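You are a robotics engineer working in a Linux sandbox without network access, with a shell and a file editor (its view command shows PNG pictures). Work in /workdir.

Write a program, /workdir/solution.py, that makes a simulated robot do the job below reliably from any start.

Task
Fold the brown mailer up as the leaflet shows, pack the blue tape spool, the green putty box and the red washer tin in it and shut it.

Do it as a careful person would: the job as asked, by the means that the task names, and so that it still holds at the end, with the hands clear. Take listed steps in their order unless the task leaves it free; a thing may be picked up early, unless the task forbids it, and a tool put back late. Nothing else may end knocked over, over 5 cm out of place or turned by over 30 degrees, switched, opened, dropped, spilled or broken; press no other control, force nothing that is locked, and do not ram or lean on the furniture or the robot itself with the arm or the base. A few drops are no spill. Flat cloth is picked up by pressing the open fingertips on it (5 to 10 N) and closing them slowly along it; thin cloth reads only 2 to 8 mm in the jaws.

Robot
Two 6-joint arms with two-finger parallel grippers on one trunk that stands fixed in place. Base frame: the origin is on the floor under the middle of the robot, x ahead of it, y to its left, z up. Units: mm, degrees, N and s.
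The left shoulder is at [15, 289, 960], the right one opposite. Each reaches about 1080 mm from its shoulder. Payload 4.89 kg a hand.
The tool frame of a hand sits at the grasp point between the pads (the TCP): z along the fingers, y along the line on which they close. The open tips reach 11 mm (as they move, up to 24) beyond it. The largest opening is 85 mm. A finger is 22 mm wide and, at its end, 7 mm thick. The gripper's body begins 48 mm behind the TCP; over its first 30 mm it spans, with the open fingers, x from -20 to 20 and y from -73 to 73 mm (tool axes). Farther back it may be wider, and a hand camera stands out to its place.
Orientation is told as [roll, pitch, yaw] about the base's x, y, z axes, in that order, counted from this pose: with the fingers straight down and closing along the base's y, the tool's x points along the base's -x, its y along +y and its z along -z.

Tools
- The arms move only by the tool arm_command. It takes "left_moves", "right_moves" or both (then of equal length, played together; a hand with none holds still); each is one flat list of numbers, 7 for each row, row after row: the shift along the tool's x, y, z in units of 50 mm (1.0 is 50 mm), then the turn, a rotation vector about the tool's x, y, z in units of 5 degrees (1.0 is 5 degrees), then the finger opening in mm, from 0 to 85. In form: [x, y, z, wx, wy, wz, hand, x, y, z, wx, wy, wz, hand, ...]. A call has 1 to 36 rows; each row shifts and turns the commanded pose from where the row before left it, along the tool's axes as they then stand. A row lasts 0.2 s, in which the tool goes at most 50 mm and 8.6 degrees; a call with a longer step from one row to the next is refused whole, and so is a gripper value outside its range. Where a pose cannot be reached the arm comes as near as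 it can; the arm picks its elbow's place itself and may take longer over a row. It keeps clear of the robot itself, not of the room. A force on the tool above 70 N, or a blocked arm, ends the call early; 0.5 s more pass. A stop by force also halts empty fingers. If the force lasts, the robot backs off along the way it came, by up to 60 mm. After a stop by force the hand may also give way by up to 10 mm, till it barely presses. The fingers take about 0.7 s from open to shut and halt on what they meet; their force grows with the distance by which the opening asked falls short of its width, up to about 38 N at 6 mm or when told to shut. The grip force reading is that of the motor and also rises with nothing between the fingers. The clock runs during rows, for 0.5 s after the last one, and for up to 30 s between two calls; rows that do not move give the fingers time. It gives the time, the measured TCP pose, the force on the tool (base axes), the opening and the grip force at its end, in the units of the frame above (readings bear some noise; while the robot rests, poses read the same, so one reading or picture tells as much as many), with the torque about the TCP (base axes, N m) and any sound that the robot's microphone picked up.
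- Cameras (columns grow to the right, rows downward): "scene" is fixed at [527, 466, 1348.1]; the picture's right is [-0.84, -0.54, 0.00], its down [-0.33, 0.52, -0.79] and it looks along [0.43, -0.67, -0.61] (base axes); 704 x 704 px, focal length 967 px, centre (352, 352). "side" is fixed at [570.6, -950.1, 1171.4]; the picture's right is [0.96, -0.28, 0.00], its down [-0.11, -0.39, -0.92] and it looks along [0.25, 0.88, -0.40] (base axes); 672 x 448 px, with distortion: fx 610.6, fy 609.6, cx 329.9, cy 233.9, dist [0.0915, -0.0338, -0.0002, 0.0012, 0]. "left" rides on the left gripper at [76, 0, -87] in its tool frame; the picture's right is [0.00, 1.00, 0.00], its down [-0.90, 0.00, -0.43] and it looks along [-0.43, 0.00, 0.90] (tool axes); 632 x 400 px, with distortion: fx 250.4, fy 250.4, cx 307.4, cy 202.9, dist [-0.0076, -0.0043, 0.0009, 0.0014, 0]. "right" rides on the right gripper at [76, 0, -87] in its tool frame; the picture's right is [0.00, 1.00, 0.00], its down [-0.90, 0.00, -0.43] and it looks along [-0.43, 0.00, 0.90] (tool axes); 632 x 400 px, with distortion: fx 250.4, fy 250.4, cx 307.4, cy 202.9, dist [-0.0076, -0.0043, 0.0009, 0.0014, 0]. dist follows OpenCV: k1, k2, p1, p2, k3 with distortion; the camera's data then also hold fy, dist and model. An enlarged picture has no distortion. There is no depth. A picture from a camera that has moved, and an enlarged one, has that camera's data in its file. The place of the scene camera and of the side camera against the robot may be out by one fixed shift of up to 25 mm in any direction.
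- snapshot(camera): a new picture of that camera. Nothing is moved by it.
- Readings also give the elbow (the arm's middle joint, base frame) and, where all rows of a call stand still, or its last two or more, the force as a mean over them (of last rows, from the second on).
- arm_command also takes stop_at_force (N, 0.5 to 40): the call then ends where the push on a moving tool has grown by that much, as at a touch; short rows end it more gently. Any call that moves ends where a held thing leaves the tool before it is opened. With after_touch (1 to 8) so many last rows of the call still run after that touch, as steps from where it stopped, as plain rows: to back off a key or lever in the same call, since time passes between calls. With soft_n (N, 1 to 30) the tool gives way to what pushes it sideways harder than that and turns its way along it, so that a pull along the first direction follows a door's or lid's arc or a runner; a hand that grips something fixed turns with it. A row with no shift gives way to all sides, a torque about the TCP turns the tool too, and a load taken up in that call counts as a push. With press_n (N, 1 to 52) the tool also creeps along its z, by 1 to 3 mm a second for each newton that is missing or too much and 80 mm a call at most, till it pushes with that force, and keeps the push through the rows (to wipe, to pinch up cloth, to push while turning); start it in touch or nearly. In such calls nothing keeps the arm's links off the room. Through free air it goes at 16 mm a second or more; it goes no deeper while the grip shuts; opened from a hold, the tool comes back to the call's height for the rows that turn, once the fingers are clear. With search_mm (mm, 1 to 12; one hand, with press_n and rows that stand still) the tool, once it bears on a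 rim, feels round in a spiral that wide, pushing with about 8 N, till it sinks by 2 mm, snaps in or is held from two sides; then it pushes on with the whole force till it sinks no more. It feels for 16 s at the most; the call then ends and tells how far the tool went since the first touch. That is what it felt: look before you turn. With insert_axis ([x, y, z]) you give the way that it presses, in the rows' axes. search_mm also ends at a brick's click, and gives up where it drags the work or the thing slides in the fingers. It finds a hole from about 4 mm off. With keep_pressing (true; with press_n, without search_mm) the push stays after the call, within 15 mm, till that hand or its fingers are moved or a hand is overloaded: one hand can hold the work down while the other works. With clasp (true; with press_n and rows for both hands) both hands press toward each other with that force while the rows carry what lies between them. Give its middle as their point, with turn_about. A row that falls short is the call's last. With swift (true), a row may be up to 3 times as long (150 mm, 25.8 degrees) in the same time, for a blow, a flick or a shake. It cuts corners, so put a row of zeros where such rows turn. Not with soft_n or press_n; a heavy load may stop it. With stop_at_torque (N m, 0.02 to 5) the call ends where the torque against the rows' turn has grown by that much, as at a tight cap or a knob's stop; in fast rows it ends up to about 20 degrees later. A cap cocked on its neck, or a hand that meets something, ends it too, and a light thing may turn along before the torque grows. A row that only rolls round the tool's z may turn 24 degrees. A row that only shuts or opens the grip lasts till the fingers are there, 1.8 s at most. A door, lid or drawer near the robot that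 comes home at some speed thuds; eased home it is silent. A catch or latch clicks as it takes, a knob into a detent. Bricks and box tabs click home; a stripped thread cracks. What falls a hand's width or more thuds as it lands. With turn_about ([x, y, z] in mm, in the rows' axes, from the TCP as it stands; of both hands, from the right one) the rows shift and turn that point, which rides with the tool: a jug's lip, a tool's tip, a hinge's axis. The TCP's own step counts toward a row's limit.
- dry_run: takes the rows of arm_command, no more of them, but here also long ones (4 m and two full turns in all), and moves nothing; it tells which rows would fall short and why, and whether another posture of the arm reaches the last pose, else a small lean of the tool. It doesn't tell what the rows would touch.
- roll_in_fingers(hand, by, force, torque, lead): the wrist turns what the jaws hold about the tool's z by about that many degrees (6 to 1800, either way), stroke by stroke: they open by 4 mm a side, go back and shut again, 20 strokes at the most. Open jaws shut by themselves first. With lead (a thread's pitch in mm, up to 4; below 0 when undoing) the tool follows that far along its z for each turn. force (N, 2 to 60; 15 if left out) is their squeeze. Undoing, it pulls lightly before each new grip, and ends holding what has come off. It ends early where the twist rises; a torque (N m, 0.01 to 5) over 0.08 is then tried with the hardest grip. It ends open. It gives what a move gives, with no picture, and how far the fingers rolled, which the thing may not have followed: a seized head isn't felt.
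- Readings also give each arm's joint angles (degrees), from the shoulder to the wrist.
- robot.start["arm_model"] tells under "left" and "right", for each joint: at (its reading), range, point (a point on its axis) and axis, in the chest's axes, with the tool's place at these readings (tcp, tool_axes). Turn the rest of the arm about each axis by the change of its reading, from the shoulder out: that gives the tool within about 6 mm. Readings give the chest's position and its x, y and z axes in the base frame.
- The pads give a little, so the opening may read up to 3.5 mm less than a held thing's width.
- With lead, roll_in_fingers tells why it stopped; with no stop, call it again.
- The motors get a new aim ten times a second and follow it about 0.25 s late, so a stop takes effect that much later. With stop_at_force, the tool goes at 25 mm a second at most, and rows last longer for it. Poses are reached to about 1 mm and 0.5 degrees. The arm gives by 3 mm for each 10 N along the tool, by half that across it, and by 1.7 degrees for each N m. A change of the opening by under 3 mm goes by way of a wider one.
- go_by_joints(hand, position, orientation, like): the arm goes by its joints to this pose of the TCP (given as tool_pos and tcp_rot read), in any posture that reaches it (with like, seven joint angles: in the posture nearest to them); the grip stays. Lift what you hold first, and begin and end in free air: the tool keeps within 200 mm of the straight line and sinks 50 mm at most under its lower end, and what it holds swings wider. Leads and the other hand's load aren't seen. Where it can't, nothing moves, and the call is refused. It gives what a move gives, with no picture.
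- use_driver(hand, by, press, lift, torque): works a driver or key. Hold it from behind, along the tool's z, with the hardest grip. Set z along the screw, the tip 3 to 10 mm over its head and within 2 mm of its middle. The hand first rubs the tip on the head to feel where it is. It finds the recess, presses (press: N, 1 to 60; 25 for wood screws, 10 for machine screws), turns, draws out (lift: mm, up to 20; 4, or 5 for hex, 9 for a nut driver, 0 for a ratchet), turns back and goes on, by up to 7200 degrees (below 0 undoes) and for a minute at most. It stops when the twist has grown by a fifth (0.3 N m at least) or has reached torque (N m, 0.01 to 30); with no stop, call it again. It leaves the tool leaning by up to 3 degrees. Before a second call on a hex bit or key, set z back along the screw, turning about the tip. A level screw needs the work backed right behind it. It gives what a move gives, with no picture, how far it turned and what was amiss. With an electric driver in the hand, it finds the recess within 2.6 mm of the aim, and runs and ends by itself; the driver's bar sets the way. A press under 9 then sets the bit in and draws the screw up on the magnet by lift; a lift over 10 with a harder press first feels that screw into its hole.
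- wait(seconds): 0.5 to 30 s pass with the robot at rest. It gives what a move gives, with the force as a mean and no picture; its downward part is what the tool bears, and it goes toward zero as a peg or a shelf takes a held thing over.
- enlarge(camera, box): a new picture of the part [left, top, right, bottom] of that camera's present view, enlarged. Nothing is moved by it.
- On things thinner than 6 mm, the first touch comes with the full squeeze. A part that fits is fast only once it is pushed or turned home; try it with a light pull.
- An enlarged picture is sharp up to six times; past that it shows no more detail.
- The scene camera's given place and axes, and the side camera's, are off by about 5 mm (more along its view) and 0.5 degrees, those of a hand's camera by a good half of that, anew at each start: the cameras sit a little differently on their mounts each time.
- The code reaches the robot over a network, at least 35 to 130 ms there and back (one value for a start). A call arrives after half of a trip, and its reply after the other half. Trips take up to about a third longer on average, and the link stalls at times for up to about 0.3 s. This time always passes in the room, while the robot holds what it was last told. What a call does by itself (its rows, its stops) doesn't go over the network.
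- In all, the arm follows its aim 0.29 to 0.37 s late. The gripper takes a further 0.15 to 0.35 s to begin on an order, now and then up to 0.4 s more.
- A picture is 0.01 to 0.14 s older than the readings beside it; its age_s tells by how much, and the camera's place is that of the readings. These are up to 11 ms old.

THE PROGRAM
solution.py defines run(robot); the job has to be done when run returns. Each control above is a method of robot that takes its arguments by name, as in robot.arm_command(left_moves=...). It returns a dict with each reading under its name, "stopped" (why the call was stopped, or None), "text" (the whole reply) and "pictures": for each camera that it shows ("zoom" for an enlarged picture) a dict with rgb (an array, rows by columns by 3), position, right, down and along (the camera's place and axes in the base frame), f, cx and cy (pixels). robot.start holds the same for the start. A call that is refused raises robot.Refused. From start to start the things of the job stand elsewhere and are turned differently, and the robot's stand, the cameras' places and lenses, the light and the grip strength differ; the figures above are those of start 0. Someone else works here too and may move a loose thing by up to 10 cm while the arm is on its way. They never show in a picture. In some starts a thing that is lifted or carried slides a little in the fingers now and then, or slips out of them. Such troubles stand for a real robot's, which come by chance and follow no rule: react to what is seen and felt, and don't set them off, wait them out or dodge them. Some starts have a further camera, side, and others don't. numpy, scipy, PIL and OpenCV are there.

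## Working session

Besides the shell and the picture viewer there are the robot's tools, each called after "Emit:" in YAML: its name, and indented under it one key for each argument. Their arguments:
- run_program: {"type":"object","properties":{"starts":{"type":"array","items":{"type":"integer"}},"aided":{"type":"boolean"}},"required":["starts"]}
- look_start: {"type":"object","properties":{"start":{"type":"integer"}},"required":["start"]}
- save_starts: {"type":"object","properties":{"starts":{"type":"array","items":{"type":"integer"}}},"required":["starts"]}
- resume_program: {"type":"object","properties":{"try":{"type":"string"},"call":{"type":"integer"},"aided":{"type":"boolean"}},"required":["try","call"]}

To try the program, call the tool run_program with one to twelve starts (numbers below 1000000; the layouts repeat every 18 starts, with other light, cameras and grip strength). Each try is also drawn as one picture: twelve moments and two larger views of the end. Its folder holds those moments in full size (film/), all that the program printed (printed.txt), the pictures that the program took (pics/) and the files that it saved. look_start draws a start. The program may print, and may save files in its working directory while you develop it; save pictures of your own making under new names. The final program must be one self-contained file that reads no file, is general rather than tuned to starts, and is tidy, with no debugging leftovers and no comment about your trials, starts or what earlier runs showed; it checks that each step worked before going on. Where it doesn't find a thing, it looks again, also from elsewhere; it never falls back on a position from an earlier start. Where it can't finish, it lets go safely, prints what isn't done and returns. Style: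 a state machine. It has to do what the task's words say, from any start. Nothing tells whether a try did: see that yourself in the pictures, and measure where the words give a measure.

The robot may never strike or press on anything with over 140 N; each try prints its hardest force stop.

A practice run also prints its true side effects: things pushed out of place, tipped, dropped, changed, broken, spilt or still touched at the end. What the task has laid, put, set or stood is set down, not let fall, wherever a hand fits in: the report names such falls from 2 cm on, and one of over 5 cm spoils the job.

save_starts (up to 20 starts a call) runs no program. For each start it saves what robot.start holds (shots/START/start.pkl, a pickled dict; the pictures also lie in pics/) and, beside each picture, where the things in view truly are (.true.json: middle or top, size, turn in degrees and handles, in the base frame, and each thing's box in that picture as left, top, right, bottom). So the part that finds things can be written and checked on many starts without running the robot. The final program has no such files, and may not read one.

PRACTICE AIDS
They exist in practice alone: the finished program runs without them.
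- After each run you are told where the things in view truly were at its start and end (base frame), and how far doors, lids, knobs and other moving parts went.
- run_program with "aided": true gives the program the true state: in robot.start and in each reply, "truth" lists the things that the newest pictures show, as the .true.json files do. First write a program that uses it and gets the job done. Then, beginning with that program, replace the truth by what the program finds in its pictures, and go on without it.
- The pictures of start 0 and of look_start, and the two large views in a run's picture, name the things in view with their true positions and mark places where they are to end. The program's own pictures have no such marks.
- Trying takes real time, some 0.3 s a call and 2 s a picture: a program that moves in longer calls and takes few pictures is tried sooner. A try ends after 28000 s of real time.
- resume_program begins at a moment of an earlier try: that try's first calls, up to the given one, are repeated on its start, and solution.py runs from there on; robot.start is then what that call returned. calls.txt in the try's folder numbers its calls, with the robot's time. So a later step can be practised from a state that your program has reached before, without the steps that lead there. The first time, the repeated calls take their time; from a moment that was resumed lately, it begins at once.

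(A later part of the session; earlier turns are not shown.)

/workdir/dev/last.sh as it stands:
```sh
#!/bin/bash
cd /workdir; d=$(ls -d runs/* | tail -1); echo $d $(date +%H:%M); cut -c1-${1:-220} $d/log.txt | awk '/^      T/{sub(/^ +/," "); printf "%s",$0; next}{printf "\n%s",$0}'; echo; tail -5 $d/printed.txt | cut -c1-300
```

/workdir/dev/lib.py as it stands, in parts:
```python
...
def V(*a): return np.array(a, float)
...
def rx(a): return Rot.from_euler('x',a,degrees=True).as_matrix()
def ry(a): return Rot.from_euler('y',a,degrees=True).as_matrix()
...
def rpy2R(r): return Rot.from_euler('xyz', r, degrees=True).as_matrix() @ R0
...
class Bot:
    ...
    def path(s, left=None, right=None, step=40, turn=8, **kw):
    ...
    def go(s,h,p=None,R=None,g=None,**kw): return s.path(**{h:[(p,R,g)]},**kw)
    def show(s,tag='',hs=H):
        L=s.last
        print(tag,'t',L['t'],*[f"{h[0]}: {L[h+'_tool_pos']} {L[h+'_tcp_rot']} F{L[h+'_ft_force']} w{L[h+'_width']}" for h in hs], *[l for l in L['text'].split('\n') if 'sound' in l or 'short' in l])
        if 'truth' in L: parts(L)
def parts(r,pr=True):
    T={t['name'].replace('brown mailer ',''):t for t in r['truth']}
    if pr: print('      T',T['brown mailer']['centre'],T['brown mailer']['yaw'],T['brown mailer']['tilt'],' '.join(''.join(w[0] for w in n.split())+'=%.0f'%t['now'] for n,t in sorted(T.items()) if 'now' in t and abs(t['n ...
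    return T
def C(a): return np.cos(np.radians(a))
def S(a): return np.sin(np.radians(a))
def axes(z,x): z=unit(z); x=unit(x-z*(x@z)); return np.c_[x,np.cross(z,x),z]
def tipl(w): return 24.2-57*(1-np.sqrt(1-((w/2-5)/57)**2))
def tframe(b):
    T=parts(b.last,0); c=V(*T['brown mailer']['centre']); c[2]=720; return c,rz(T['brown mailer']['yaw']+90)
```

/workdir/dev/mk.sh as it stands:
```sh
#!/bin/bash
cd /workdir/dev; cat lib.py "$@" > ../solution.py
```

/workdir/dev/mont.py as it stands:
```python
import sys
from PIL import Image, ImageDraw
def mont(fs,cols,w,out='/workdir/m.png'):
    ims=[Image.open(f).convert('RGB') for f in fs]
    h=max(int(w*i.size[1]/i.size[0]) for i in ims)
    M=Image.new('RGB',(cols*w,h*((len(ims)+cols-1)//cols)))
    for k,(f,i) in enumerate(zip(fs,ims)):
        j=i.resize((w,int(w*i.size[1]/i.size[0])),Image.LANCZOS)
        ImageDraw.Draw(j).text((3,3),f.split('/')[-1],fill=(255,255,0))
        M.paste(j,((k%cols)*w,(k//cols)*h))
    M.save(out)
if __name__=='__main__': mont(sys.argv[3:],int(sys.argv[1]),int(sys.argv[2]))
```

Emit:
run_program:
  starts: [0]
  aided: true

```text
start 0: the program ran to its end; ended at 54 s after 27 calls; force stops 0; side effects: kit box is still touched; kit box front is still touched; picture: runs/016_start0/film.png
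truly, at the start (base frame, mm): brown mailer middle [720.0, -198.0, 721.0], turned -85.0 degrees; blue tape spool middle [920.0, 23.0, 728.0], turned -78.0 degrees; brown mailer inside top [724.0, -198.0, 723.0], turned -85.0 degrees; green putty box middle [873.0, -464.0, 729.0], turned 18.0 degrees; red washer tin middle [1035.0, 33.0, 728.0], turned 89.0 degrees; brown mailer right front ear middle [648.0, -319.0, 721.0], turned to -0.0 degrees (shut 90.0, open 0.0); brown mailer right inner wall middle [736.0, -384.0, 721.0], turned to 0.0 degrees (shut 90.0, open 0.0); brown mailer right wall top middle [733.0, -353.0, 721.0], turned to 0.0 degrees (shut 90.0, open 0.0); brown mailer right outer wall middle [731.0, -320.0, 721.0], turned to -0.0 degrees (shut 90.0, open 0.0); brown mailer left inner wall middle [704.0, -13.0, 721.0], turned to 0.0 degrees (shut 90.0, open 0.0); brown mailer front wall middle [638.0, -206.0, 721.0], turned to -0.0 degrees (shut 90.0, open 0.0); brown mailer left front ear middle [629.0, -92.0, 721.0], turned to -0.0 degrees (shut 90.0, open 0.0); brown mailer left wall top middle [707.0, -44.0, 721.0], turned to 0.0 degrees (shut 90.0, open 0.0); brown mailer left outer wall middle [709.0, -76.0, 721.0], turned to -0.0 degrees (shut 90.0, open 0.0); brown mailer right back ear middle [811.0, -305.0, 721.0], turned to 0.0 degrees (shut 90.0, open 0.0); yellow screen middle [787.0, 305.0, 741.0], turned -90.0 degrees
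truly, at the end (base frame, mm): brown mailer middle [598.0, -170.0, 836.0], turned -90.0 degrees; blue tape spool middle [920.0, 23.0, 728.0], turned -78.0 degrees; brown mailer inside top [602.0, -170.0, 837.0], turned -90.0 degrees; green putty box middle [873.0, -464.0, 729.0], turned 18.0 degrees; red washer tin middle [1035.0, 33.0, 728.0], turned 89.0 degrees; brown mailer front wall middle [516.0, -170.0, 836.0], turned to -0.3 degrees (shut 90.0, open 0.0); brown mailer left front ear middle [517.0, -56.0, 837.0], turned to 0.3 degrees (shut 90.0, open 0.0); brown mailer left outer wall middle [599.0, -48.0, 836.0], turned to -0.1 degrees (shut 90.0, open 0.0); brown mailer right lid wing middle [682.0, -274.0, 942.0], turned to 1.4 degrees (shut 90.0, open 0.0); brown mailer back wall middle [661.0, -171.0, 863.0], turned to 74.1 degrees (shut 90.0, open 0.0); brown mailer left wall top middle [599.0, -15.0, 836.0], turned to -0.0 degrees (shut 90.0, open 0.0); brown mailer right back ear middle [660.0, -284.0, 861.0], turned to -2.4 degrees (shut 90.0, open 0.0); brown mailer right front ear middle [516.0, -284.0, 836.0], turned to 0.0 degrees (shut 90.0, open 0.0); brown mailer left back ear middle [662.0, -57.0, 862.0], turned to -2.4 degrees (shut 90.0, open 0.0); brown mailer right inner wall middle [597.0, -357.0, 835.0], turned to -0.0 degrees (shut 90.0, open 0.0); brown mailer left inner wall middle [599.0, 16.0, 836.0], turned to -0.0 degrees (shut 90.0, open 0.0)
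truly, parts that move: brown mailer right front ear turns from 90 (shut) to 0 (open) degrees: -0 at the start, -0 to -0 on the way, 0 at the end; brown mailer right inner wall turns from 90 (shut) to 0 (open) degrees: 0 at the start, 0 to 0 on the way, -0 at the end; brown mailer right wall top turns from 90 (shut) to 0 (open) degrees: 0 at the start, 0 to 0 on the way, -0 at the end; brown mailer right outer wall turns from 90 (shut) to 0 (open) degrees: -0 at the start, -0 to 0.3 on the way, 0.1 at the end; brown mailer left inner wall turns from 90 (shut) to 0 (open) degrees: 0 at the start, 0 to 0 on the way, -0 at the end; brown mailer front wall turns from 90 (shut) to 0 (open) degrees: -0 at the start, -1.7 to 4.5 on the way, -0.3 at the end; brown mailer left front ear turns from 90 (shut) to 0 (open) degrees: -0 at the start, -0 to 0.3 on the way, 0.3 at the end; brown mailer left wall top turns from 90 (shut) to 0 (open) degrees: 0 at the start, 0 to 0 on the way, -0 at the end
```

```bash
cd /workdir; dev/last.sh 230; d=$(ls -d runs/* | tail -1); ls $d/pics | grep png
```

```text
runs/016_start0 19:13

press t 5.0 l: [719.9, -199.6, 733.5] [-0.1, -0.2, 4.7] F[-2.7, 2.8, 9.0] w85.6 T [720.0, -198.0, 721.0] -85.0 0 
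drag t 8.8 l: [651.0, -170.7, 733.0] [-0.3, -0.3, 0.8] F[3.0, -0.9, 7.7] w86.0 T [661.0, -184.0, 721.0] -89.0 0 
up t 11.2 l: [650.6, -170.1, 843.5] [0.0, 0.0, 0.6] F[0.3, 0.8, 0.2] w85.1 T [657.0, -183.0, 721.0] -89.0 0 
in t 18.4 l: [590.3, -150.6, 716.5] [89.9, 0.2, -88.6] F[-0.4, -0.7, 0.6] w29.5 T [657.0, -183.0, 721.0] -89.0 0 
grip t 21.5 l: [590.6, -151.1, 721.0] [90.6, -0.1, -88.6] F[-0.7, 1.9, 11.9] w2.7 T [657.0, -183.0, 722.0] -89.0 1 bw=-2
lift t 23.8 l: [589.9, -150.1, 836.6] [89.7, 0.2, -88.6] F[-0.4, 0.8, 0.3] w2.7 T [656.0, -183.0, 836.0] -89.0 0 
there t 25.3 l: [532.7, -136.3, 836.1] [89.6, 0.1, -89.9] F[-0.6, 0.5, -1.0] w2.7 T [598.0, -170.0, 836.0] -90.0 1 
under t 31.2 l: [532.9, -136.3, 835.9] [89.6, 0.1, -89.9] F[-0.3, 0.2, -0.3] w2.7 r: [753.7, -284.9, 796.8] [-179.8, 83.4, 90.1] F[-0.3, -0.5, 0.4] w0.0 T [598.0, -170.0, 835.0] -90.0 1 
30 t 34.5 l: [532.1, -135.8, 836.8] [90.4, -0.3, -90.2] F[-3.2, 0.9, 1.4] w3.7 r: [750.6, -285.2, 877.6] [100.6, 59.4, 16.0] F[2.0, -0.4, -1.4] w0.0 T [597.0, -170.0, 841.0] -90.0 5 bw=18 fw=4 l=7 rlw=4
60 t 37.8 l: [532.3, -135.4, 836.7] [90.2, -0.2, -89.9] F[-2.1, 1.0, 0.3] w3.7 r: [720.2, -281.1, 921.2] [79.9, 31.8, 9.5] F[2.3, -1.1, -1.6] w0.0 T [598.0, -170.0, 840.0] -90.0 3 bw=51 fw=3 l=7 rlw=4
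90 t 41.0 l: [532.3, -135.8, 836.6] [89.9, 0.1, -90.1] F[-1.7, 0.5, -0.1] w3.3 r: [670.5, -270.3, 939.9] [55.4, 4.9, 6.8] F[1.6, -1.9, 0.2] w0.0 T [597.0, -170.0, 837.0] -90.0 1 bw=84 fw=2 l=6 rlw=2
130 t 44.5 l: [532.3, -135.8, 836.1] [89.5, 0.5, -90.0] F[-1.4, 1.1, -2.1] w3.3 r: [631.4, -254.1, 909.3] [45.0, 2.2, 1.8] F[1.3, -1.0, 2.3] w0.0 T [598.0, -170.0, 835.0] -90.0 1 bw=121 l=3 rlw=2
155 t 47.5 l: [531.9, -135.9, 834.3] [89.1, 1.3, -90.1] F[-2.9, 1.2, -6.3] w3.5 r: [612.4, -254.6, 886.1] [45.1, -0.2, 0.0] F[3.0, -1.9, 5.8] w0.0 T [597.0, -171.0, 830.0] -91.0 4 bw=142 fw=-2 l=3 rbe=-16 rlw=2
rel t 54.0 l: [532.8, -136.1, 836.7] [89.7, 0.1, -89.7] F[0.3, -0.3, 0.2] w2.7 r: [720.4, -399.5, 919.7] [79.7, 31.9, 9.5] F[-0.1, 0.2, -0.5] w0.0 T [598.0, -170.0, 836.0] -90.0 1 bw=74 lbe=-2 rbe=-2 rlw=1
000_left.png
000_right.png
000_scene.png
000_side.png
017_side.png
030_side.png
034_side.png
```

```bash
cd /workdir; d=runs/016_start0/pics; python3 dev/mont.py 2 672 $d/017_side.png $d/030_side.png
```

```text
(no output)
```

View /workdir/m.png

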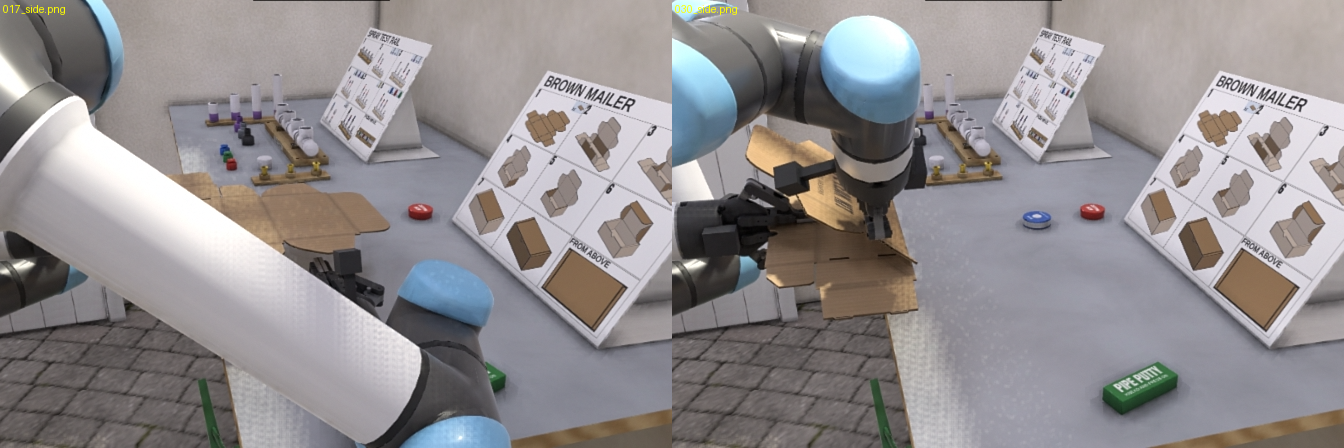

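```bash
cd /workdir; cat >> dev/lib.py <<'E'
SIDE={'left':1,'right':-1}
OTHER={'left':'right','right':'left'}
def side(s,roll): return rpy2R([-s*roll,0,0])
def fwhold(c,M,s,a,r=45,v=45,lean=25):
    Q=M@ry(a); return c+M@V(-54,s*v,1.5)+Q@V(-r,0,0),Q@axes(V(C(lean),-s*S(lean),0),V(0,s,0))
def earpose(c,M,s,f,e,wall=90,r=36,z=22,roll=None):
    # f=-1 front, +1 back
    R=M@side(s,roll or (45 if f>0 else 25)); off=np.interp(e,[0,60,90,120,150],[13,14,9,13,13])
    tp=V(f*(54+z/np.tan(np.radians(wall))),s*90,z)+r*V(-f*S(e),s*C(e),0)+off*V(f*C(e),s*S(e),0)
    return c+M@tp-24*R[:,2],R,0
def ang(b,n): return parts(b.last,0).get(n,{}).get('now')
E
cat > dev/e9.py <<'E'
def main(robot):
    b=Bot(robot); h='left'; EDGE=622
    b.go('right',V(650,-520,950),side(-1,45))
    c=V(EDGE+35,-170,720); M=np.eye(3)
    b.path(left=[fwhold(c+V(0,0,40),M,1,0,12.5,35,0)+(0,),fwhold(c,M,1,0,12.5,35,0)+(0,)],step=15); b.show('down',[h])
    b.path(left=[(None,None,20),fwhold(c,M,1,0,45,35,0)+(20,),fwhold(c,M,1,0)+(20,),(None,None,0)],step=15); b.last=robot.wait(seconds=.5); b.show('regrip',[h])
    c,M=tframe(b)
    b.path(left=[fwhold(c,M,1,a)+(0,) for a in list(range(5,106,5))+[100,95,90]]); b.show('fw',[h])
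    c=c+V(30,0,0); b.path(left=[fwhold(c,M,1,90)+(0,)],step=10); b.show('slid',[h])
    c,M=tframe(b); s=-1
    for f in (-1,1):
        wall=90 if f<0 else 78
        P=lambda e:earpose(c,M,s,f,e,wall)
        p,R,g=P(-15); b.path(right=[(p-150*R[:,2],R,0),(p,R,0)])
        for lo,hi in ((0,45),(45,90),(90,120),(120,150)):
            b.path(right=[P(x) for x in np.arange(lo,hi+1,7.5)]); b.show(hi,['right'])
        b.path(right=[P(x) for x in np.arange(150,59,-15)]); b.go('right',b.cmd['right'][0]-100*R[:,2]); b.show('  rel',[])
    robot.enlarge(camera='side',box=[100,100,400,400])
E
dev/mk.sh e9.py
```

```text
(no output)
```

Emit:
resume_program:
  try: "runs/016_start0"
  call: 33
  aided: true

```text
refused: call: 1 to 27 in that try
```

```bash
cd /workdir; dev/last.sh 230; d=$(ls -d runs/* | tail -1); ls $d/pics | grep png | tail -3; tail -2 $d/calls.txt
```

```text
runs/016_start0 19:14

press t 5.0 l: [719.9, -199.6, 733.5] [-0.1, -0.2, 4.7] F[-2.7, 2.8, 9.0] w85.6 T [720.0, -198.0, 721.0] -85.0 0 
drag t 8.8 l: [651.0, -170.7, 733.0] [-0.3, -0.3, 0.8] F[3.0, -0.9, 7.7] w86.0 T [661.0, -184.0, 721.0] -89.0 0 
up t 11.2 l: [650.6, -170.1, 843.5] [0.0, 0.0, 0.6] F[0.3, 0.8, 0.2] w85.1 T [657.0, -183.0, 721.0] -89.0 0 
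in t 18.4 l: [590.3, -150.6, 716.5] [89.9, 0.2, -88.6] F[-0.4, -0.7, 0.6] w29.5 T [657.0, -183.0, 721.0] -89.0 0 
grip t 21.5 l: [590.6, -151.1, 721.0] [90.6, -0.1, -88.6] F[-0.7, 1.9, 11.9] w2.7 T [657.0, -183.0, 722.0] -89.0 1 bw=-2
lift t 23.8 l: [589.9, -150.1, 836.6] [89.7, 0.2, -88.6] F[-0.4, 0.8, 0.3] w2.7 T [656.0, -183.0, 836.0] -89.0 0 
there t 25.3 l: [532.7, -136.3, 836.1] [89.6, 0.1, -89.9] F[-0.6, 0.5, -1.0] w2.7 T [598.0, -170.0, 836.0] -90.0 1 
under t 31.2 l: [532.9, -136.3, 835.9] [89.6, 0.1, -89.9] F[-0.3, 0.2, -0.3] w2.7 r: [753.7, -284.9, 796.8] [-179.8, 83.4, 90.1] F[-0.3, -0.5, 0.4] w0.0 T [598.0, -170.0, 835.0] -90.0 1 
30 t 34.5 l: [532.1, -135.8, 836.8] [90.4, -0.3, -90.2] F[-3.2, 0.9, 1.4] w3.7 r: [750.6, -285.2, 877.6] [100.6, 59.4, 16.0] F[2.0, -0.4, -1.4] w0.0 T [597.0, -170.0, 841.0] -90.0 5 bw=18 fw=4 l=7 rlw=4
60 t 37.8 l: [532.3, -135.4, 836.7] [90.2, -0.2, -89.9] F[-2.1, 1.0, 0.3] w3.7 r: [720.2, -281.1, 921.2] [79.9, 31.8, 9.5] F[2.3, -1.1, -1.6] w0.0 T [598.0, -170.0, 840.0] -90.0 3 bw=51 fw=3 l=7 rlw=4
90 t 41.0 l: [532.3, -135.8, 836.6] [89.9, 0.1, -90.1] F[-1.7, 0.5, -0.1] w3.3 r: [670.5, -270.3, 939.9] [55.4, 4.9, 6.8] F[1.6, -1.9, 0.2] w0.0 T [597.0, -170.0, 837.0] -90.0 1 bw=84 fw=2 l=6 rlw=2
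130 t 44.5 l: [532.3, -135.8, 836.1] [89.5, 0.5, -90.0] F[-1.4, 1.1, -2.1] w3.3 r: [631.4, -254.1, 909.3] [45.0, 2.2, 1.8] F[1.3, -1.0, 2.3] w0.0 T [598.0, -170.0, 835.0] -90.0 1 bw=121 l=3 rlw=2
155 t 47.5 l: [531.9, -135.9, 834.3] [89.1, 1.3, -90.1] F[-2.9, 1.2, -6.3] w3.5 r: [612.4, -254.6, 886.1] [45.1, -0.2, 0.0] F[3.0, -1.9, 5.8] w0.0 T [597.0, -171.0, 830.0] -91.0 4 bw=142 fw=-2 l=3 rbe=-16 rlw=2
rel t 54.0 l: [532.8, -136.1, 836.7] [89.7, 0.1, -89.7] F[0.3, -0.3, 0.2] w2.7 r: [720.4, -399.5, 919.7] [79.7, 31.9, 9.5] F[-0.1, 0.2, -0.5] w0.0 T [598.0, -170.0, 836.0] -90.0 1 bw=74 lbe=-2 rbe=-2 rlw=1
017_side.png
030_side.png
034_side.png
26 54.0 s wait
27 54.1 s snapshot
```

Emit:
resume_program:
  try: "runs/016_start0"
  call: 26
  aided: true

```text
start 0: the program ran to its end; ended at 96 s after 21 calls; force stops 0; side effects: kit box front is still touched; picture: runs/017_start0/film.png
truly, at the start (base frame, mm): brown mailer middle [720.0, -198.0, 721.0], turned -85.0 degrees; blue tape spool middle [920.0, 23.0, 728.0], turned -78.0 degrees; brown mailer inside top [724.0, -198.0, 723.0], turned -85.0 degrees; green putty box middle [873.0, -464.0, 729.0], turned 18.0 degrees; red washer tin middle [1035.0, 33.0, 728.0], turned 89.0 degrees; brown mailer right front ear middle [648.0, -319.0, 721.0], turned to -0.0 degrees (shut 90.0, open 0.0); brown mailer right inner wall middle [736.0, -384.0, 721.0], turned to 0.0 degrees (shut 90.0, open 0.0); brown mailer right wall top middle [733.0, -353.0, 721.0], turned to 0.0 degrees (shut 90.0, open 0.0); brown mailer right outer wall middle [731.0, -320.0, 721.0], turned to -0.0 degrees (shut 90.0, open 0.0); brown mailer left inner wall middle [704.0, -13.0, 721.0], turned to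 0.0 degrees (shut 90.0, open 0.0); brown mailer front wall middle [638.0, -206.0, 721.0], turned to -0.0 degrees (shut 90.0, open 0.0); brown mailer left front ear middle [629.0, -92.0, 721.0], turned to -0.0 degrees (shut 90.0, open 0.0); brown mailer left wall top middle [707.0, -44.0, 721.0], turned to 0.0 degrees (shut 90.0, open 0.0); brown mailer left outer wall middle [709.0, -76.0, 721.0], turned to -0.0 degrees (shut 90.0, open 0.0); brown mailer right back ear middle [811.0, -305.0, 721.0], turned to 0.0 degrees (shut 90.0, open 0.0); yellow screen middle [787.0, 305.0, 741.0], turned -90.0 degrees
truly, at the end (base frame, mm): brown mailer middle [688.0, -123.0, 725.0], turned -90.0 degrees; blue tape spool middle [920.0, 23.0, 728.0], turned -78.0 degrees; brown mailer inside top [692.0, -123.0, 726.0], turned -90.0 degrees; green putty box middle [873.0, -464.0, 729.0], turned 18.0 degrees; red washer tin middle [1035.0, 33.0, 728.0], turned 89.0 degrees; brown mailer front wall middle [634.0, -122.0, 754.0], turned to 89.0 degrees (shut 90.0, open 0.0); brown mailer right front ear middle [657.0, -217.0, 756.0], turned to 77.7 degrees (shut 90.0, open 0.0); brown mailer left front ear middle [634.0, -8.0, 750.0], turned to 0.3 degrees (shut 90.0, open 0.0); brown mailer back wall middle [751.0, -122.0, 752.0], turned to 72.4 degrees (shut 90.0, open 0.0); brown mailer right inner wall middle [688.0, -309.0, 729.0], turned to 0.0 degrees (shut 90.0, open 0.0); brown mailer right outer wall middle [688.0, -245.0, 728.0], turned to -1.2 degrees (shut 90.0, open 0.0); brown mailer left outer wall middle [688.0, 0.0, 722.0], turned to 1.8 degrees (shut 90.0, open 0.0); brown mailer right wall top middle [688.0, -277.0, 728.0], turned to 0.8 degrees (shut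 90.0, open 0.0); brown mailer right back ear middle [750.0, -235.0, 754.0], turned to 0.9 degrees (shut 90.0, open 0.0); brown mailer left back ear middle [752.0, -8.0, 747.0], turned to -2.9 degrees (shut 90.0, open 0.0); brown mailer lid middle [790.0, -120.0, 822.0], turned to -16.7 degrees (shut 90.0, open 0.0)
truly, parts that move: brown mailer right front ear turns from 90 (shut) to 0 (open) degrees: -0 at the start, -0 to 151.8 on the way, 77.7 at the end; brown mailer right inner wall turns from 90 (shut) to 0 (open) degrees: 0 at the start, 0 to 0 on the way, 0 at the end; brown mailer right wall top turns from 90 (shut) to 0 (open) degrees: 0 at the start, 0 to 5 on the way, 0.8 at the end; brown mailer right outer wall turns from 90 (shut) to 0 (open) degrees: -0 at the start, -5.5 to 0.3 on the way, -1.2 at the end; brown mailer left inner wall turns from 90 (shut) to 0 (open) degrees: 0 at the start, 0 to 0 on the way, -0 at the end; brown mailer front wall turns from 90 (shut) to 0 (open) degrees: -0 at the start, -1.7 to 91.4 on the way, 89 at the end; brown mailer left front ear turns from 90 (shut) to 0 (open) degrees: -0 at the start, -0 to 0.3 on the way, 0.3 at the end; brown mailer left wall top turns from 90 (shut) to 0 (open) degrees: 0 at the start, 0 to 0 on the way, -0 at the end
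```

```bash
cd /workdir; echo 'cd /workdir; dev/last.sh ${1:-230}; d=$(ls -d runs/* | tail -1); ls $d/pics | grep png | tail -3 | xargs; tail -2 $d/calls.txt | xargs' > dev/l.sh; chmod +x dev/l.sh; dev/l.sh
```

```text
runs/017_start0 19:20

down t 56.6 l: [590.7, -134.8, 722.1] [90.0, -0.1, -90.1] F[1.2, -0.1, -0.2] w2.5 T [657.0, -169.0, 722.0] -90.0 0 bw=74 lbe=-3 l=1
regrip t 61.9 l: [559.4, -124.8, 721.7] [89.9, -0.1, -115.0] F[0.4, 0.8, 0.3] w2.5 T [657.0, -169.0, 722.0] -90.0 0 bw=74 lbe=-3 l=1
fw t 67.4 l: [604.5, -123.2, 766.2] [0.6, -25.1, -90.2] F[0.0, 0.0, 1.2] w2.5 T [659.0, -167.0, 722.0] -90.0 1 bw=70 fw=89 lbe=-3
slid t 68.7 l: [633.5, -123.7, 765.9] [0.5, -24.9, -90.0] F[-0.8, 0.2, 2.7] w2.5 T [688.0, -167.0, 722.0] -90.0 0 bw=70 fw=90 lbe=-3
45 t 73.3 r: [647.9, -301.7, 764.6] [25.2, 0.0, -0.3] F[-1.5, -0.6, 0.1] w0.0 T [689.0, -167.0, 722.0] -89.0 0 bw=70 fw=90 lbe=-3 rbe=-3 rfe=38
90 t 75.4 r: [669.6, -275.3, 764.0] [25.2, -0.1, -0.2] F[-0.3, -1.6, 1.1] w0.0 T [689.0, -166.0, 722.0] -90.0 0 bw=70 fw=90 rbe=-3 rfe=90 rlw=1
120 t 77.1 r: [670.7, -259.2, 763.7] [25.2, -0.1, -0.3] F[0.1, -1.7, 0.6] w0.0 T [689.0, -166.0, 722.0] -90.0 0 bw=70 fw=90 rbe=-3 rfe=118 rlw=1
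150 t 78.8 r: [662.7, -241.4, 763.5] [25.2, -0.2, -0.3] F[0.3, -0.8, 1.1] w0.0 T [688.0, -167.0, 722.0] -90.0 0 bw=70 fw=90 rbe=-3 rfe=152 rlw=1
  rel t 82.1 T [688.0, -167.0, 722.0] -90.0 0 bw=70 fw=90 lbe=-3 rfe=78 rlw=1
45 t 86.7 r: [732.1, -317.9, 772.7] [45.8, -0.1, 0.0] F[-5.3, -18.9, 32.6] w0.0 T [686.0, -162.0, 722.0] -89.0 0 fw=90 rbe=5 rfe=78 rlw=1 rwt=2
90 t 88.7 r: [718.3, -301.2, 768.6] [43.8, -1.4, -0.6] F[18.8, -46.3, 14.7] w0.0 T [684.0, -147.0, 723.0] -89.0 1 bw=133 fw=91 l=-41 rbe=5 rfe=78 rlw=1 row=-4 rwt=4
120 t 90.4 r: [717.8, -287.1, 769.3] [43.7, -1.4, -0.7] F[17.5, -49.0, 14.9] w0.0 T [684.0, -133.0, 723.0] -88.0 1 bw=133 fw=91 l=-40 rbe=7 rfe=78 rlw=1 row=-5 rwt=4
150 t 92.1 r: [723.4, -263.3, 769.7] [44.6, -0.9, -0.5] F[10.9, -35.3, 17.3] w0.0 T [685.0, -110.0, 724.0] -86.0 1 bw=131 fw=91 l=-36 rbe=8 rfe=78 rlw=1 row=-6 rwt=5
  rel t 95.5 T [688.0, -123.0, 725.0] -90.0 2 bw=72 fw=89 lbe=-3 low=2 l=-17 rfe=78 row=-1
063_zoom.png
46 95.5 s arm_command 47 95.5 s enlarge
```

```bash
cd /workdir; d=runs/017_start0; ls $d/film; cat $d/calls.txt | tail -22 | xargs; python3 dev/mont.py 3 450 $(ls $d/film/* | tail -6)
```

```text
00_0s.png
01_9s.png
02_24s.png
03_30s.png
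04_42s.png
05_50s.png
06_62s.png
07_67s.png
08_79s.png
09_85s.png
10_96s.png
11_96s.png
26 51.9 s wait 27 53.9 s arm_command 28 56.6 s arm_command 29 60.9 s arm_command 30 61.9 s wait 31 67.4 s arm_command 32 68.7 s arm_command 33 71.2 s arm_command 34 73.3 s arm_command 35 75.4 s arm_command 36 77.1 s arm_command 37 78.8 s arm_command 38 80.8 s arm_command 39 82.1 s arm_command 40 84.6 s arm_command 41 86.7 s arm_command 42 88.7 s arm_command 43 90.4 s arm_command 44 92.1 s arm_command 45 94.2 s arm_command 46 95.5 s arm_command 47 95.5 s enlarge
```

View /workdir/m.png

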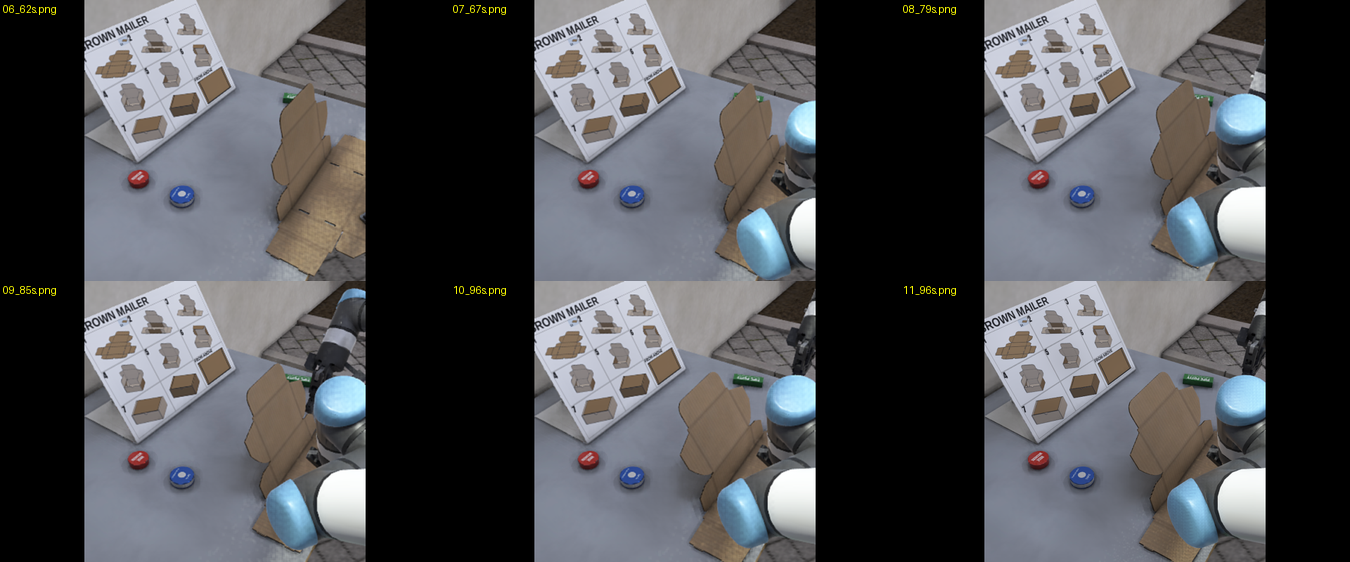

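```bash
cd /workdir; cat > dev/e10.py <<'E'
def main(robot):
    b=Bot(robot); b.show('0',['right'])
    for i in range(9):
        b.go('right',b.cmd['right'][0]+V(-4,0,0)); b.last=robot.wait(seconds=1.0); b.show(i,['right'])
        if i in (2,6): robot.snapshot(camera='right')
E
dev/mk.sh e10.py
```

```text
(no output)
```

Emit:
resume_program:
  try: "runs/017_start0"
  call: 40
  aided: true

```text
start 0: the program ran to its end; ended at 107 s after 20 calls; force stops 0; side effects: kit box front is still touched; kit box right back ear is still touched; kit box lid is still touched; picture: runs/018_start0/film.png
truly, at the start (base frame, mm): brown mailer middle [720.0, -198.0, 721.0], turned -85.0 degrees; blue tape spool middle [920.0, 23.0, 728.0], turned -78.0 degrees; brown mailer inside top [724.0, -198.0, 723.0], turned -85.0 degrees; green putty box middle [873.0, -464.0, 729.0], turned 18.0 degrees; red washer tin middle [1035.0, 33.0, 728.0], turned 89.0 degrees; brown mailer right front ear middle [648.0, -319.0, 721.0], turned to -0.0 degrees (shut 90.0, open 0.0); brown mailer right inner wall middle [736.0, -384.0, 721.0], turned to 0.0 degrees (shut 90.0, open 0.0); brown mailer right wall top middle [733.0, -353.0, 721.0], turned to 0.0 degrees (shut 90.0, open 0.0); brown mailer right outer wall middle [731.0, -320.0, 721.0], turned to -0.0 degrees (shut 90.0, open 0.0); brown mailer left inner wall middle [704.0, -13.0, 721.0], turned to 0.0 degrees (shut 90.0, open 0.0); brown mailer front wall middle [638.0, -206.0, 721.0], turned to -0.0 degrees (shut 90.0, open 0.0); brown mailer left front ear middle [629.0, -92.0, 721.0], turned to -0.0 degrees (shut 90.0, open 0.0); brown mailer left wall top middle [707.0, -44.0,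 721.0], turned to 0.0 degrees (shut 90.0, open 0.0); brown mailer left outer wall middle [709.0, -76.0, 721.0], turned to -0.0 degrees (shut 90.0, open 0.0); brown mailer right back ear middle [811.0, -305.0, 721.0], turned to 0.0 degrees (shut 90.0, open 0.0); yellow screen middle [787.0, 305.0, 741.0], turned -90.0 degrees
truly, at the end (base frame, mm): brown mailer middle [687.0, -159.0, 722.0], turned -88.0 degrees; blue tape spool middle [920.0, 23.0, 728.0], turned -78.0 degrees; brown mailer inside top [691.0, -159.0, 723.0], turned -88.0 degrees; green putty box middle [873.0, -464.0, 729.0], turned 18.0 degrees; red washer tin middle [1035.0, 33.0, 728.0], turned 89.0 degrees; brown mailer front wall middle [633.0, -161.0, 751.0], turned to 90.6 degrees (shut 90.0, open 0.0); brown mailer right back ear middle [732.0, -272.0, 747.0], turned to 6.9 degrees (shut 90.0, open 0.0); brown mailer right wall top middle [691.0, -314.0, 721.0], turned to 2.7 degrees (shut 90.0, open 0.0); brown mailer left front ear middle [630.0, -47.0, 749.0], turned to 0.2 degrees (shut 90.0, open 0.0); brown mailer right inner wall middle [692.0, -346.0, 723.0], turned to -0.0 degrees (shut 90.0, open 0.0); brown mailer right outer wall middle [690.0, -282.0, 722.0], turned to -0.5 degrees (shut 90.0, open 0.0); brown mailer right lid wing middle [705.0, -262.0, 826.0], turned to 1.4 degrees (shut 90.0, open 0.0); brown mailer right front ear middle [659.0, -255.0, 749.0], turned to 77.6 degrees (shut 90.0, open 0.0); brown mailer lid middle [703.0, -159.0, 825.0], turned to 0.3 degrees (shut 90.0, open 0.0); brown mailer left outer wall middle [683.0, -37.0, 722.0], turned to 0.4 degrees (shut 90.0, open 0.0); brown mailer back wall middle [731.0, -158.0, 749.0], turned to 110.1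 degrees (shut 90.0, open 0.0)
truly, parts that move: brown mailer right front ear turns from 90 (shut) to 0 (open) degrees: -0 at the start, -0 to 151.5 on the way, 77.6 at the end; brown mailer right inner wall turns from 90 (shut) to 0 (open) degrees: 0 at the start, 0 to 0 on the way, -0 at the end; brown mailer right wall top turns from 90 (shut) to 0 (open) degrees: 0 at the start, 0 to 2.7 on the way, 2.7 at the end; brown mailer right outer wall turns from 90 (shut) to 0 (open) degrees: -0 at the start, -0.6 to 2 on the way, -0.5 at the end; brown mailer left inner wall turns from 90 (shut) to 0 (open) degrees: 0 at the start, 0 to 0 on the way, -0 at the end; brown mailer front wall turns from 90 (shut) to 0 (open) degrees: -0 at the start, -0.4 to 90.8 on the way, 90.6 at the end; brown mailer left front ear turns from 90 (shut) to 0 (open) degrees: -0 at the start, -0 to 0.3 on the way, 0.2 at the end; brown mailer left wall top turns from 90 (shut) to 0 (open) degrees: 0 at the start, 0 to 0 on the way, -0 at the end
```

```bash
cd /workdir; dev/l.sh; d=$(ls -d runs/* | tail -1); python3 dev/mont.py 2 632 $(ls $d/pics/*right.png | tail -2)
```

```text
runs/018_start0 19:26

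0 t 84.6 r: [774.3, -316.1, 771.2] [45.0, -1.0, -0.5] F[13.1, -22.6, 21.3] w0.2 T [686.0, -161.0, 722.0] -89.0 0 bw=63 fw=91 rbe=-6 rfe=78 rlw=1
0 t 87.0 r: [771.1, -316.2, 772.2] [45.2, -0.9, -0.6] F[13.9, -21.9, 24.8] w0.2 T [685.0, -161.0, 722.0] -89.0 0 bw=64 fw=91 rbe=-3 rfe=78 rlw=1
1 t 89.5 r: [767.1, -316.6, 773.7] [45.4, -0.9, -0.6] F[12.5, -21.7, 28.1] w0.2 T [685.0, -161.0, 723.0] -89.0 1 bw=68 fw=91 rbe=-1 rfe=78 rlw=1 row=1
2 t 92.0 r: [761.7, -316.2, 775.5] [45.4, -0.8, -0.5] F[8.9, -22.3, 31.5] w0.2 T [685.0, -161.0, 723.0] -89.0 1 bw=72 fw=91 rbe=1 rfe=78 rlw=1 row=1
3 t 94.6 r: [757.6, -316.2, 776.3] [45.6, -0.6, -0.4] F[6.8, -22.1, 36.7] w0.2 T [685.0, -160.0, 723.0] -89.0 1 bw=78 fw=91 rbe=3 rfe=78 rlw=1 row=2
4 t 97.0 r: [752.7, -316.1, 776.7] [45.6, -0.5, -0.3] F[2.9, -23.1, 36.9] w0.2 T [685.0, -160.0, 723.0] -89.0 1 bw=84 fw=91 rbe=4 rfe=78 rlw=1 row=2
5 t 99.6 r: [747.7, -315.4, 776.5] [45.7, -0.3, -0.2] F[-1.1, -22.3, 38.6] w0.2 T [685.0, -160.0, 723.0] -89.0 1 bw=89 fw=91 lbe=-3 rbe=6 rfe=78 rlw=1 row=2
6 t 102.0 r: [741.6, -314.9, 775.2] [45.6, -0.1, 0.0] F[-6.4, -21.8, 35.7] w0.2 T [686.0, -160.0, 723.0] -88.0 1 bw=98 fw=91 rbe=8 rfe=78 rlw=1 row=1
7 t 104.6 r: [738.1, -314.4, 774.5] [45.5, 0.0, -0.1] F[-5.4, -19.7, 33.2] w0.2 T [686.0, -160.0, 722.0] -88.0 0 bw=104 fw=91 rbe=8 rfe=78 rlw=1 rwt=1
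8 t 107.0 r: [735.2, -314.3, 773.5] [45.5, -0.1, -0.1] F[-3.2, -21.1, 31.7] w0.2 T [687.0, -159.0, 722.0] -88.0 0 bw=110 fw=91 rbe=7 rfe=78 rlw=1 rwt=3
064_right.png 075_right.png
59 105.4 s arm_command 60 107.0 s wait
```

View /workdir/m.png

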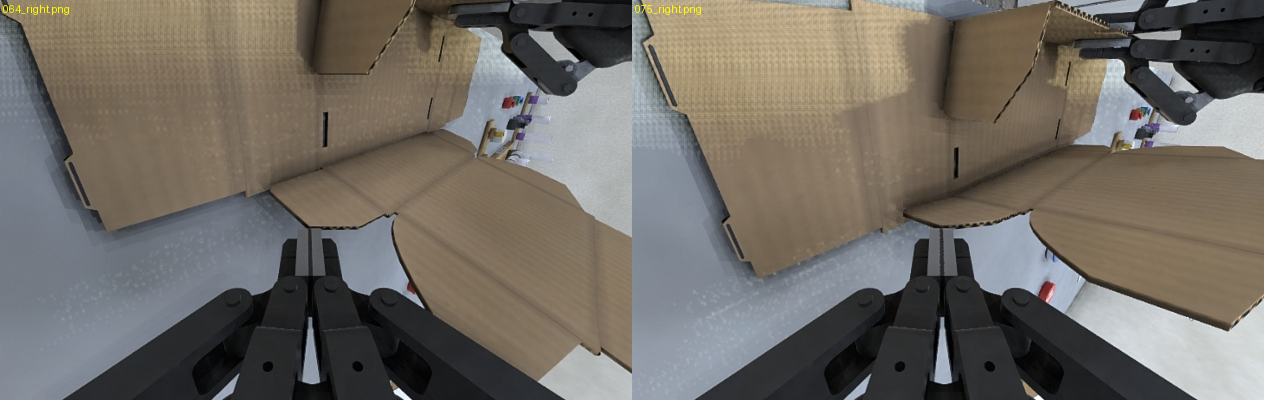

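```bash
cd /workdir; cat > dev/e10.py <<'E'
def main(robot):
    b=Bot(robot); b.show('0',['right']); c,M=tframe(b); s=-1
    P=lambda e:earpose(c,M,s,1,e,85,z=15)
    p,R,g=P(0); p=p+V(30,0,0); b.path(right=[(p-120*R[:,2],R,0),(p,R,0)]); b.show('at',['right'])
    for e in range(0,151,15):
        b.path(right=[P(e-7.5),P(e)]); b.last=robot.wait(seconds=.6); b.show(e,['right'])
        if e in (45,135): robot.snapshot(camera='right')
    b.path(right=[P(x) for x in np.arange(150,59,-15)]); b.go('right',b.cmd['right'][0]-100*R[:,2]); b.show('  rel',[])
E
dev/mk.sh e10.py
```

```text
(no output)
```

Emit:
resume_program:
  try: "runs/017_start0"
  call: 39
  aided: true

```text
start 0: the program ran to its end; ended at 113 s after 27 calls; force stops 0; side effects: kit box front is still touched; picture: runs/019_start0/film.png
truly, at the start (base frame, mm): brown mailer middle [720.0, -198.0, 721.0], turned -85.0 degrees; blue tape spool middle [920.0, 23.0, 728.0], turned -78.0 degrees; brown mailer inside top [724.0, -198.0, 723.0], turned -85.0 degrees; green putty box middle [873.0, -464.0, 729.0], turned 18.0 degrees; red washer tin middle [1035.0, 33.0, 728.0], turned 89.0 degrees; brown mailer right front ear middle [648.0, -319.0, 721.0], turned to -0.0 degrees (shut 90.0, open 0.0); brown mailer right inner wall middle [736.0, -384.0, 721.0], turned to 0.0 degrees (shut 90.0, open 0.0); brown mailer right wall top middle [733.0, -353.0, 721.0], turned to 0.0 degrees (shut 90.0, open 0.0); brown mailer right outer wall middle [731.0, -320.0, 721.0], turned to -0.0 degrees (shut 90.0, open 0.0); brown mailer left inner wall middle [704.0, -13.0, 721.0], turned to 0.0 degrees (shut 90.0, open 0.0); brown mailer front wall middle [638.0, -206.0,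 721.0], turned to -0.0 degrees (shut 90.0, open 0.0); brown mailer left front ear middle [629.0, -92.0, 721.0], turned to -0.0 degrees (shut 90.0, open 0.0); brown mailer left wall top middle [707.0, -44.0, 721.0], turned to 0.0 degrees (shut 90.0, open 0.0); brown mailer left outer wall middle [709.0, -76.0, 721.0], turned to -0.0 degrees (shut 90.0, open 0.0); brown mailer right back ear middle [811.0, -305.0, 721.0], turned to 0.0 degrees (shut 90.0, open 0.0); yellow screen middle [787.0, 305.0, 741.0], turned -90.0 degrees
truly, at the end (base frame, mm): brown mailer middle [688.0, -167.0, 722.0], turned -90.0 degrees; blue tape spool middle [920.0, 23.0, 728.0], turned -78.0 degrees; brown mailer inside top [692.0, -167.0, 723.0], turned -90.0 degrees; green putty box middle [873.0, -464.0, 729.0], turned 18.0 degrees; red washer tin middle [1035.0, 33.0, 728.0], turned 89.0 degrees; brown mailer front wall middle [634.0, -167.0, 750.0], turned to 89.6 degrees (shut 90.0, open 0.0); brown mailer left front ear middle [634.0, -53.0, 749.0], turned to 0.2 degrees (shut 90.0, open 0.0); brown mailer right inner wall middle [689.0, -354.0, 722.0], turned to -0.0 degrees (shut 90.0, open 0.0); brown mailer left outer wall middle [688.0, -44.0, 722.0], turned to 0.5 degrees (shut 90.0, open 0.0); brown mailer right wall top middle [688.0, -322.0, 722.0], turned to -0.0 degrees (shut 90.0, open 0.0); brown mailer right lid wing middle [779.0, -270.0, 827.0], turned to 1.3 degrees (shut 90.0, open 0.0); brown mailer back wall middle [752.0, -167.0, 749.0], turned to 70.2 degrees (shut 90.0, open 0.0); brown mailer right back ear middle [730.0, -262.0, 756.0], turned to 78.0 degrees (shut 90.0, open 0.0); brown mailer left wall top middle [688.0, -12.0, 722.0], turned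 to -0.0 degrees (shut 90.0, open 0.0); brown mailer right outer wall middle [688.0, -289.0, 722.0], turned to 0.0 degrees (shut 90.0, open 0.0); brown mailer left back ear middle [753.0, -53.0, 747.0], turned to -2.9 degrees (shut 90.0, open 0.0)
truly, parts that move: brown mailer right front ear turns from 90 (shut) to 0 (open) degrees: -0 at the start, -0 to 151.5 on the way, 77.7 at the end; brown mailer right inner wall turns from 90 (shut) to 0 (open) degrees: 0 at the start, 0 to 0 on the way, -0 at the end; brown mailer right wall top turns from 90 (shut) to 0 (open) degrees: 0 at the start, 0 to 0 on the way, -0 at the end; brown mailer right outer wall turns from 90 (shut) to 0 (open) degrees: -0 at the start, -0 to -0 on the way, 0 at the end; brown mailer left inner wall turns from 90 (shut) to 0 (open) degrees: 0 at the start, 0 to 0 on the way, -0 at the end; brown mailer front wall turns from 90 (shut) to 0 (open) degrees: -0 at the start, -0.4 to 89.8 on the way, 89.6 at the end; brown mailer left front ear turns from 90 (shut) to 0 (open) degrees: -0 at the start, -0 to 0.3 on the way, 0.2 at the end; brown mailer left wall top turns from 90 (shut) to 0 (open) degrees: 0 at the start, 0 to 0 on the way, -0 at the end
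```

```bash
cd /workdir; dev/l.sh
```

```text
runs/019_start0 19:30

0 t 82.1 r: [657.5, -338.6, 857.3] [25.1, -0.2, -0.3] F[-0.5, 0.0, 0.1] w0.2 T [688.0, -167.0, 722.0] -90.0 0 bw=70 fw=90 lbe=-3 rfe=78 rlw=1
at t 84.4 r: [784.9, -311.4, 749.1] [45.1, 0.3, 0.0] F[0.0, 0.0, -0.7] w0.2 T [688.0, -167.0, 722.0] -90.0 0 bw=70 fw=90 rbe=-3 rfe=78 rlw=1
0 t 86.6 r: [756.1, -310.2, 749.5] [45.1, 0.2, 0.0] F[1.3, -1.0, 0.1] w0.2 T [688.0, -167.0, 722.0] -90.0 0 bw=70 fw=90 rbe=10 rfe=78 rlw=1
15 t 88.9 r: [747.3, -312.2, 749.5] [45.1, 0.2, -0.1] F[1.4, 0.1, 0.5] w0.2 T [687.0, -167.0, 722.0] -91.0 0 bw=74 fw=90 rbe=16 rfe=78 rlw=1
30 t 91.2 r: [737.0, -311.3, 750.0] [45.1, 0.2, -0.1] F[1.5, -0.2, 0.4] w0.2 T [687.0, -167.0, 722.0] -91.0 0 bw=75 fw=90 rbe=30 rfe=78 rlw=1
45 t 93.4 r: [727.2, -308.4, 749.1] [45.1, 0.2, -0.1] F[0.6, -0.1, 0.2] w0.2 T [688.0, -167.0, 722.0] -91.0 0 bw=75 fw=90 rbe=43 rfe=78 rlw=1
60 t 95.8 r: [718.0, -303.9, 749.1] [45.1, 0.2, -0.1] F[0.4, -0.7, 0.2] w0.2 T [688.0, -167.0, 722.0] -90.0 0 bw=75 fw=90 rbe=56 rfe=78 rlw=1
75 t 98.0 r: [710.6, -294.5, 749.0] [45.1, 0.2, -0.1] F[-0.5, -0.9, 0.5] w0.2 T [688.0, -167.0, 722.0] -90.0 0 bw=75 fw=90 rbe=70 rfe=78 rlw=1
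90 t 100.4 r: [705.9, -283.3, 749.3] [45.1, 0.2, -0.1] F[0.2, -1.5, -0.4] w0.2 T [688.0, -167.0, 722.0] -90.0 0 bw=75 fw=90 rbe=84 rfe=78 rlw=1
105 t 102.6 r: [705.5, -275.2, 748.9] [45.1, 0.2, -0.1] F[0.5, -1.3, 0.9] w0.2 T [688.0, -167.0, 722.0] -90.0 0 bw=75 fw=90 rbe=96 rfe=78 rlw=1
120 t 104.9 r: [705.7, -268.2, 749.1] [45.1, 0.2, -0.1] F[0.0, -1.0, 0.7] w0.2 T [688.0, -167.0, 722.0] -90.0 0 bw=75 fw=90 rbe=109 rfe=78 rlw=1
135 t 107.2 r: [708.0, -257.4, 748.6] [45.1, 0.2, 0.0] F[-0.3, 0.3, 0.3] w0.2 T [688.0, -167.0, 722.0] -90.0 0 bw=74 fw=90 rbe=128 rfe=78 rlw=1
150 t 109.6 r: [713.6, -249.9, 748.8] [45.1, 0.2, 0.0] F[-0.1, -0.2, 0.1] w0.2 T [689.0, -167.0, 722.0] -90.0 0 bw=70 fw=90 rbe=143 rfe=78 rlw=1
  rel t 112.9 T [688.0, -167.0, 722.0] -90.0 0 bw=70 fw=90 lbe=-3 rbe=78 rlw=1
066_right.png 082_right.png
65 111.6 s arm_command 66 112.9 s arm_command
```

```bash
cd /workdir; cat >> dev/lib.py <<'E'
def tippose(c,M,s,v,z,roll,w=0,u=0,finger=0):
    """middle of the tip (finger=0) or the pad face at the tip of the inner (+1) / outer (-1) finger at (v,z)"""
    R=M@side(s,roll); inward=-s*R[:,1]
    return c+M@V(u,s*v,z)-tipl(w)*R[:,2]-finger*w/2*inward,R,w
def rolled(c,M,s,a):
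    """frame with side s lifted by a degrees about the opposite hinge"""
    Q=M@rx(s*a); pv=V(0,-s*93.4,0); return c+M@pv-Q@pv,Q
E
cat > dev/e11.py <<'E'
def main(robot):
    b=Bot(robot); c,M=tframe(b); s=-1; h='right'
    T=lambda v,z,roll,w=0,f=0:tippose(c,M,s,v,z,roll,w,0,f)
    b.path(right=[T(250,100,50),T(250,16,50)])
    b.path(left=[fwhold(*rolled(c,M,s,12),1,90)+(0,)],step=10,turn=3); b.show('rolled')
    b.path(right=[T(195,16,50)]); b.show('under',[h]); robot.snapshot(camera='right')
    b.path(left=[fwhold(c,M,1,90)+(0,)],right=[T(197,20,50)],step=10,turn=3); b.show('level',[h])
    def one(a): r=np.interp(a,[15,45,90],[105,105,95]); return T(93.4+r*C(a)+9*S(a),1.5+r*S(a)-9*C(a),np.interp(a,[15,90],[50,30]))
    def two(a): r=38; return T(92-r*S(a)+9*C(a),59.5+r*C(a)+np.interp(a,[0,70],[0,4]),30)
    for lo,hi in ((15,45),(45,70),(70,90)):
        b.path(right=[one(x) for x in np.arange(lo,hi+1,5)]); b.last=robot.wait(seconds=.6); b.show(hi,[h])
    robot.snapshot(camera='right')
    for a in range(15,121,15):
        b.path(right=[two(a-7.5),two(a)]); b.last=robot.wait(seconds=.6); b.show(a,[h])
        if a in (60,105): robot.snapshot(camera='right')
E
dev/mk.sh e11.py
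```

```text
(no output)
```

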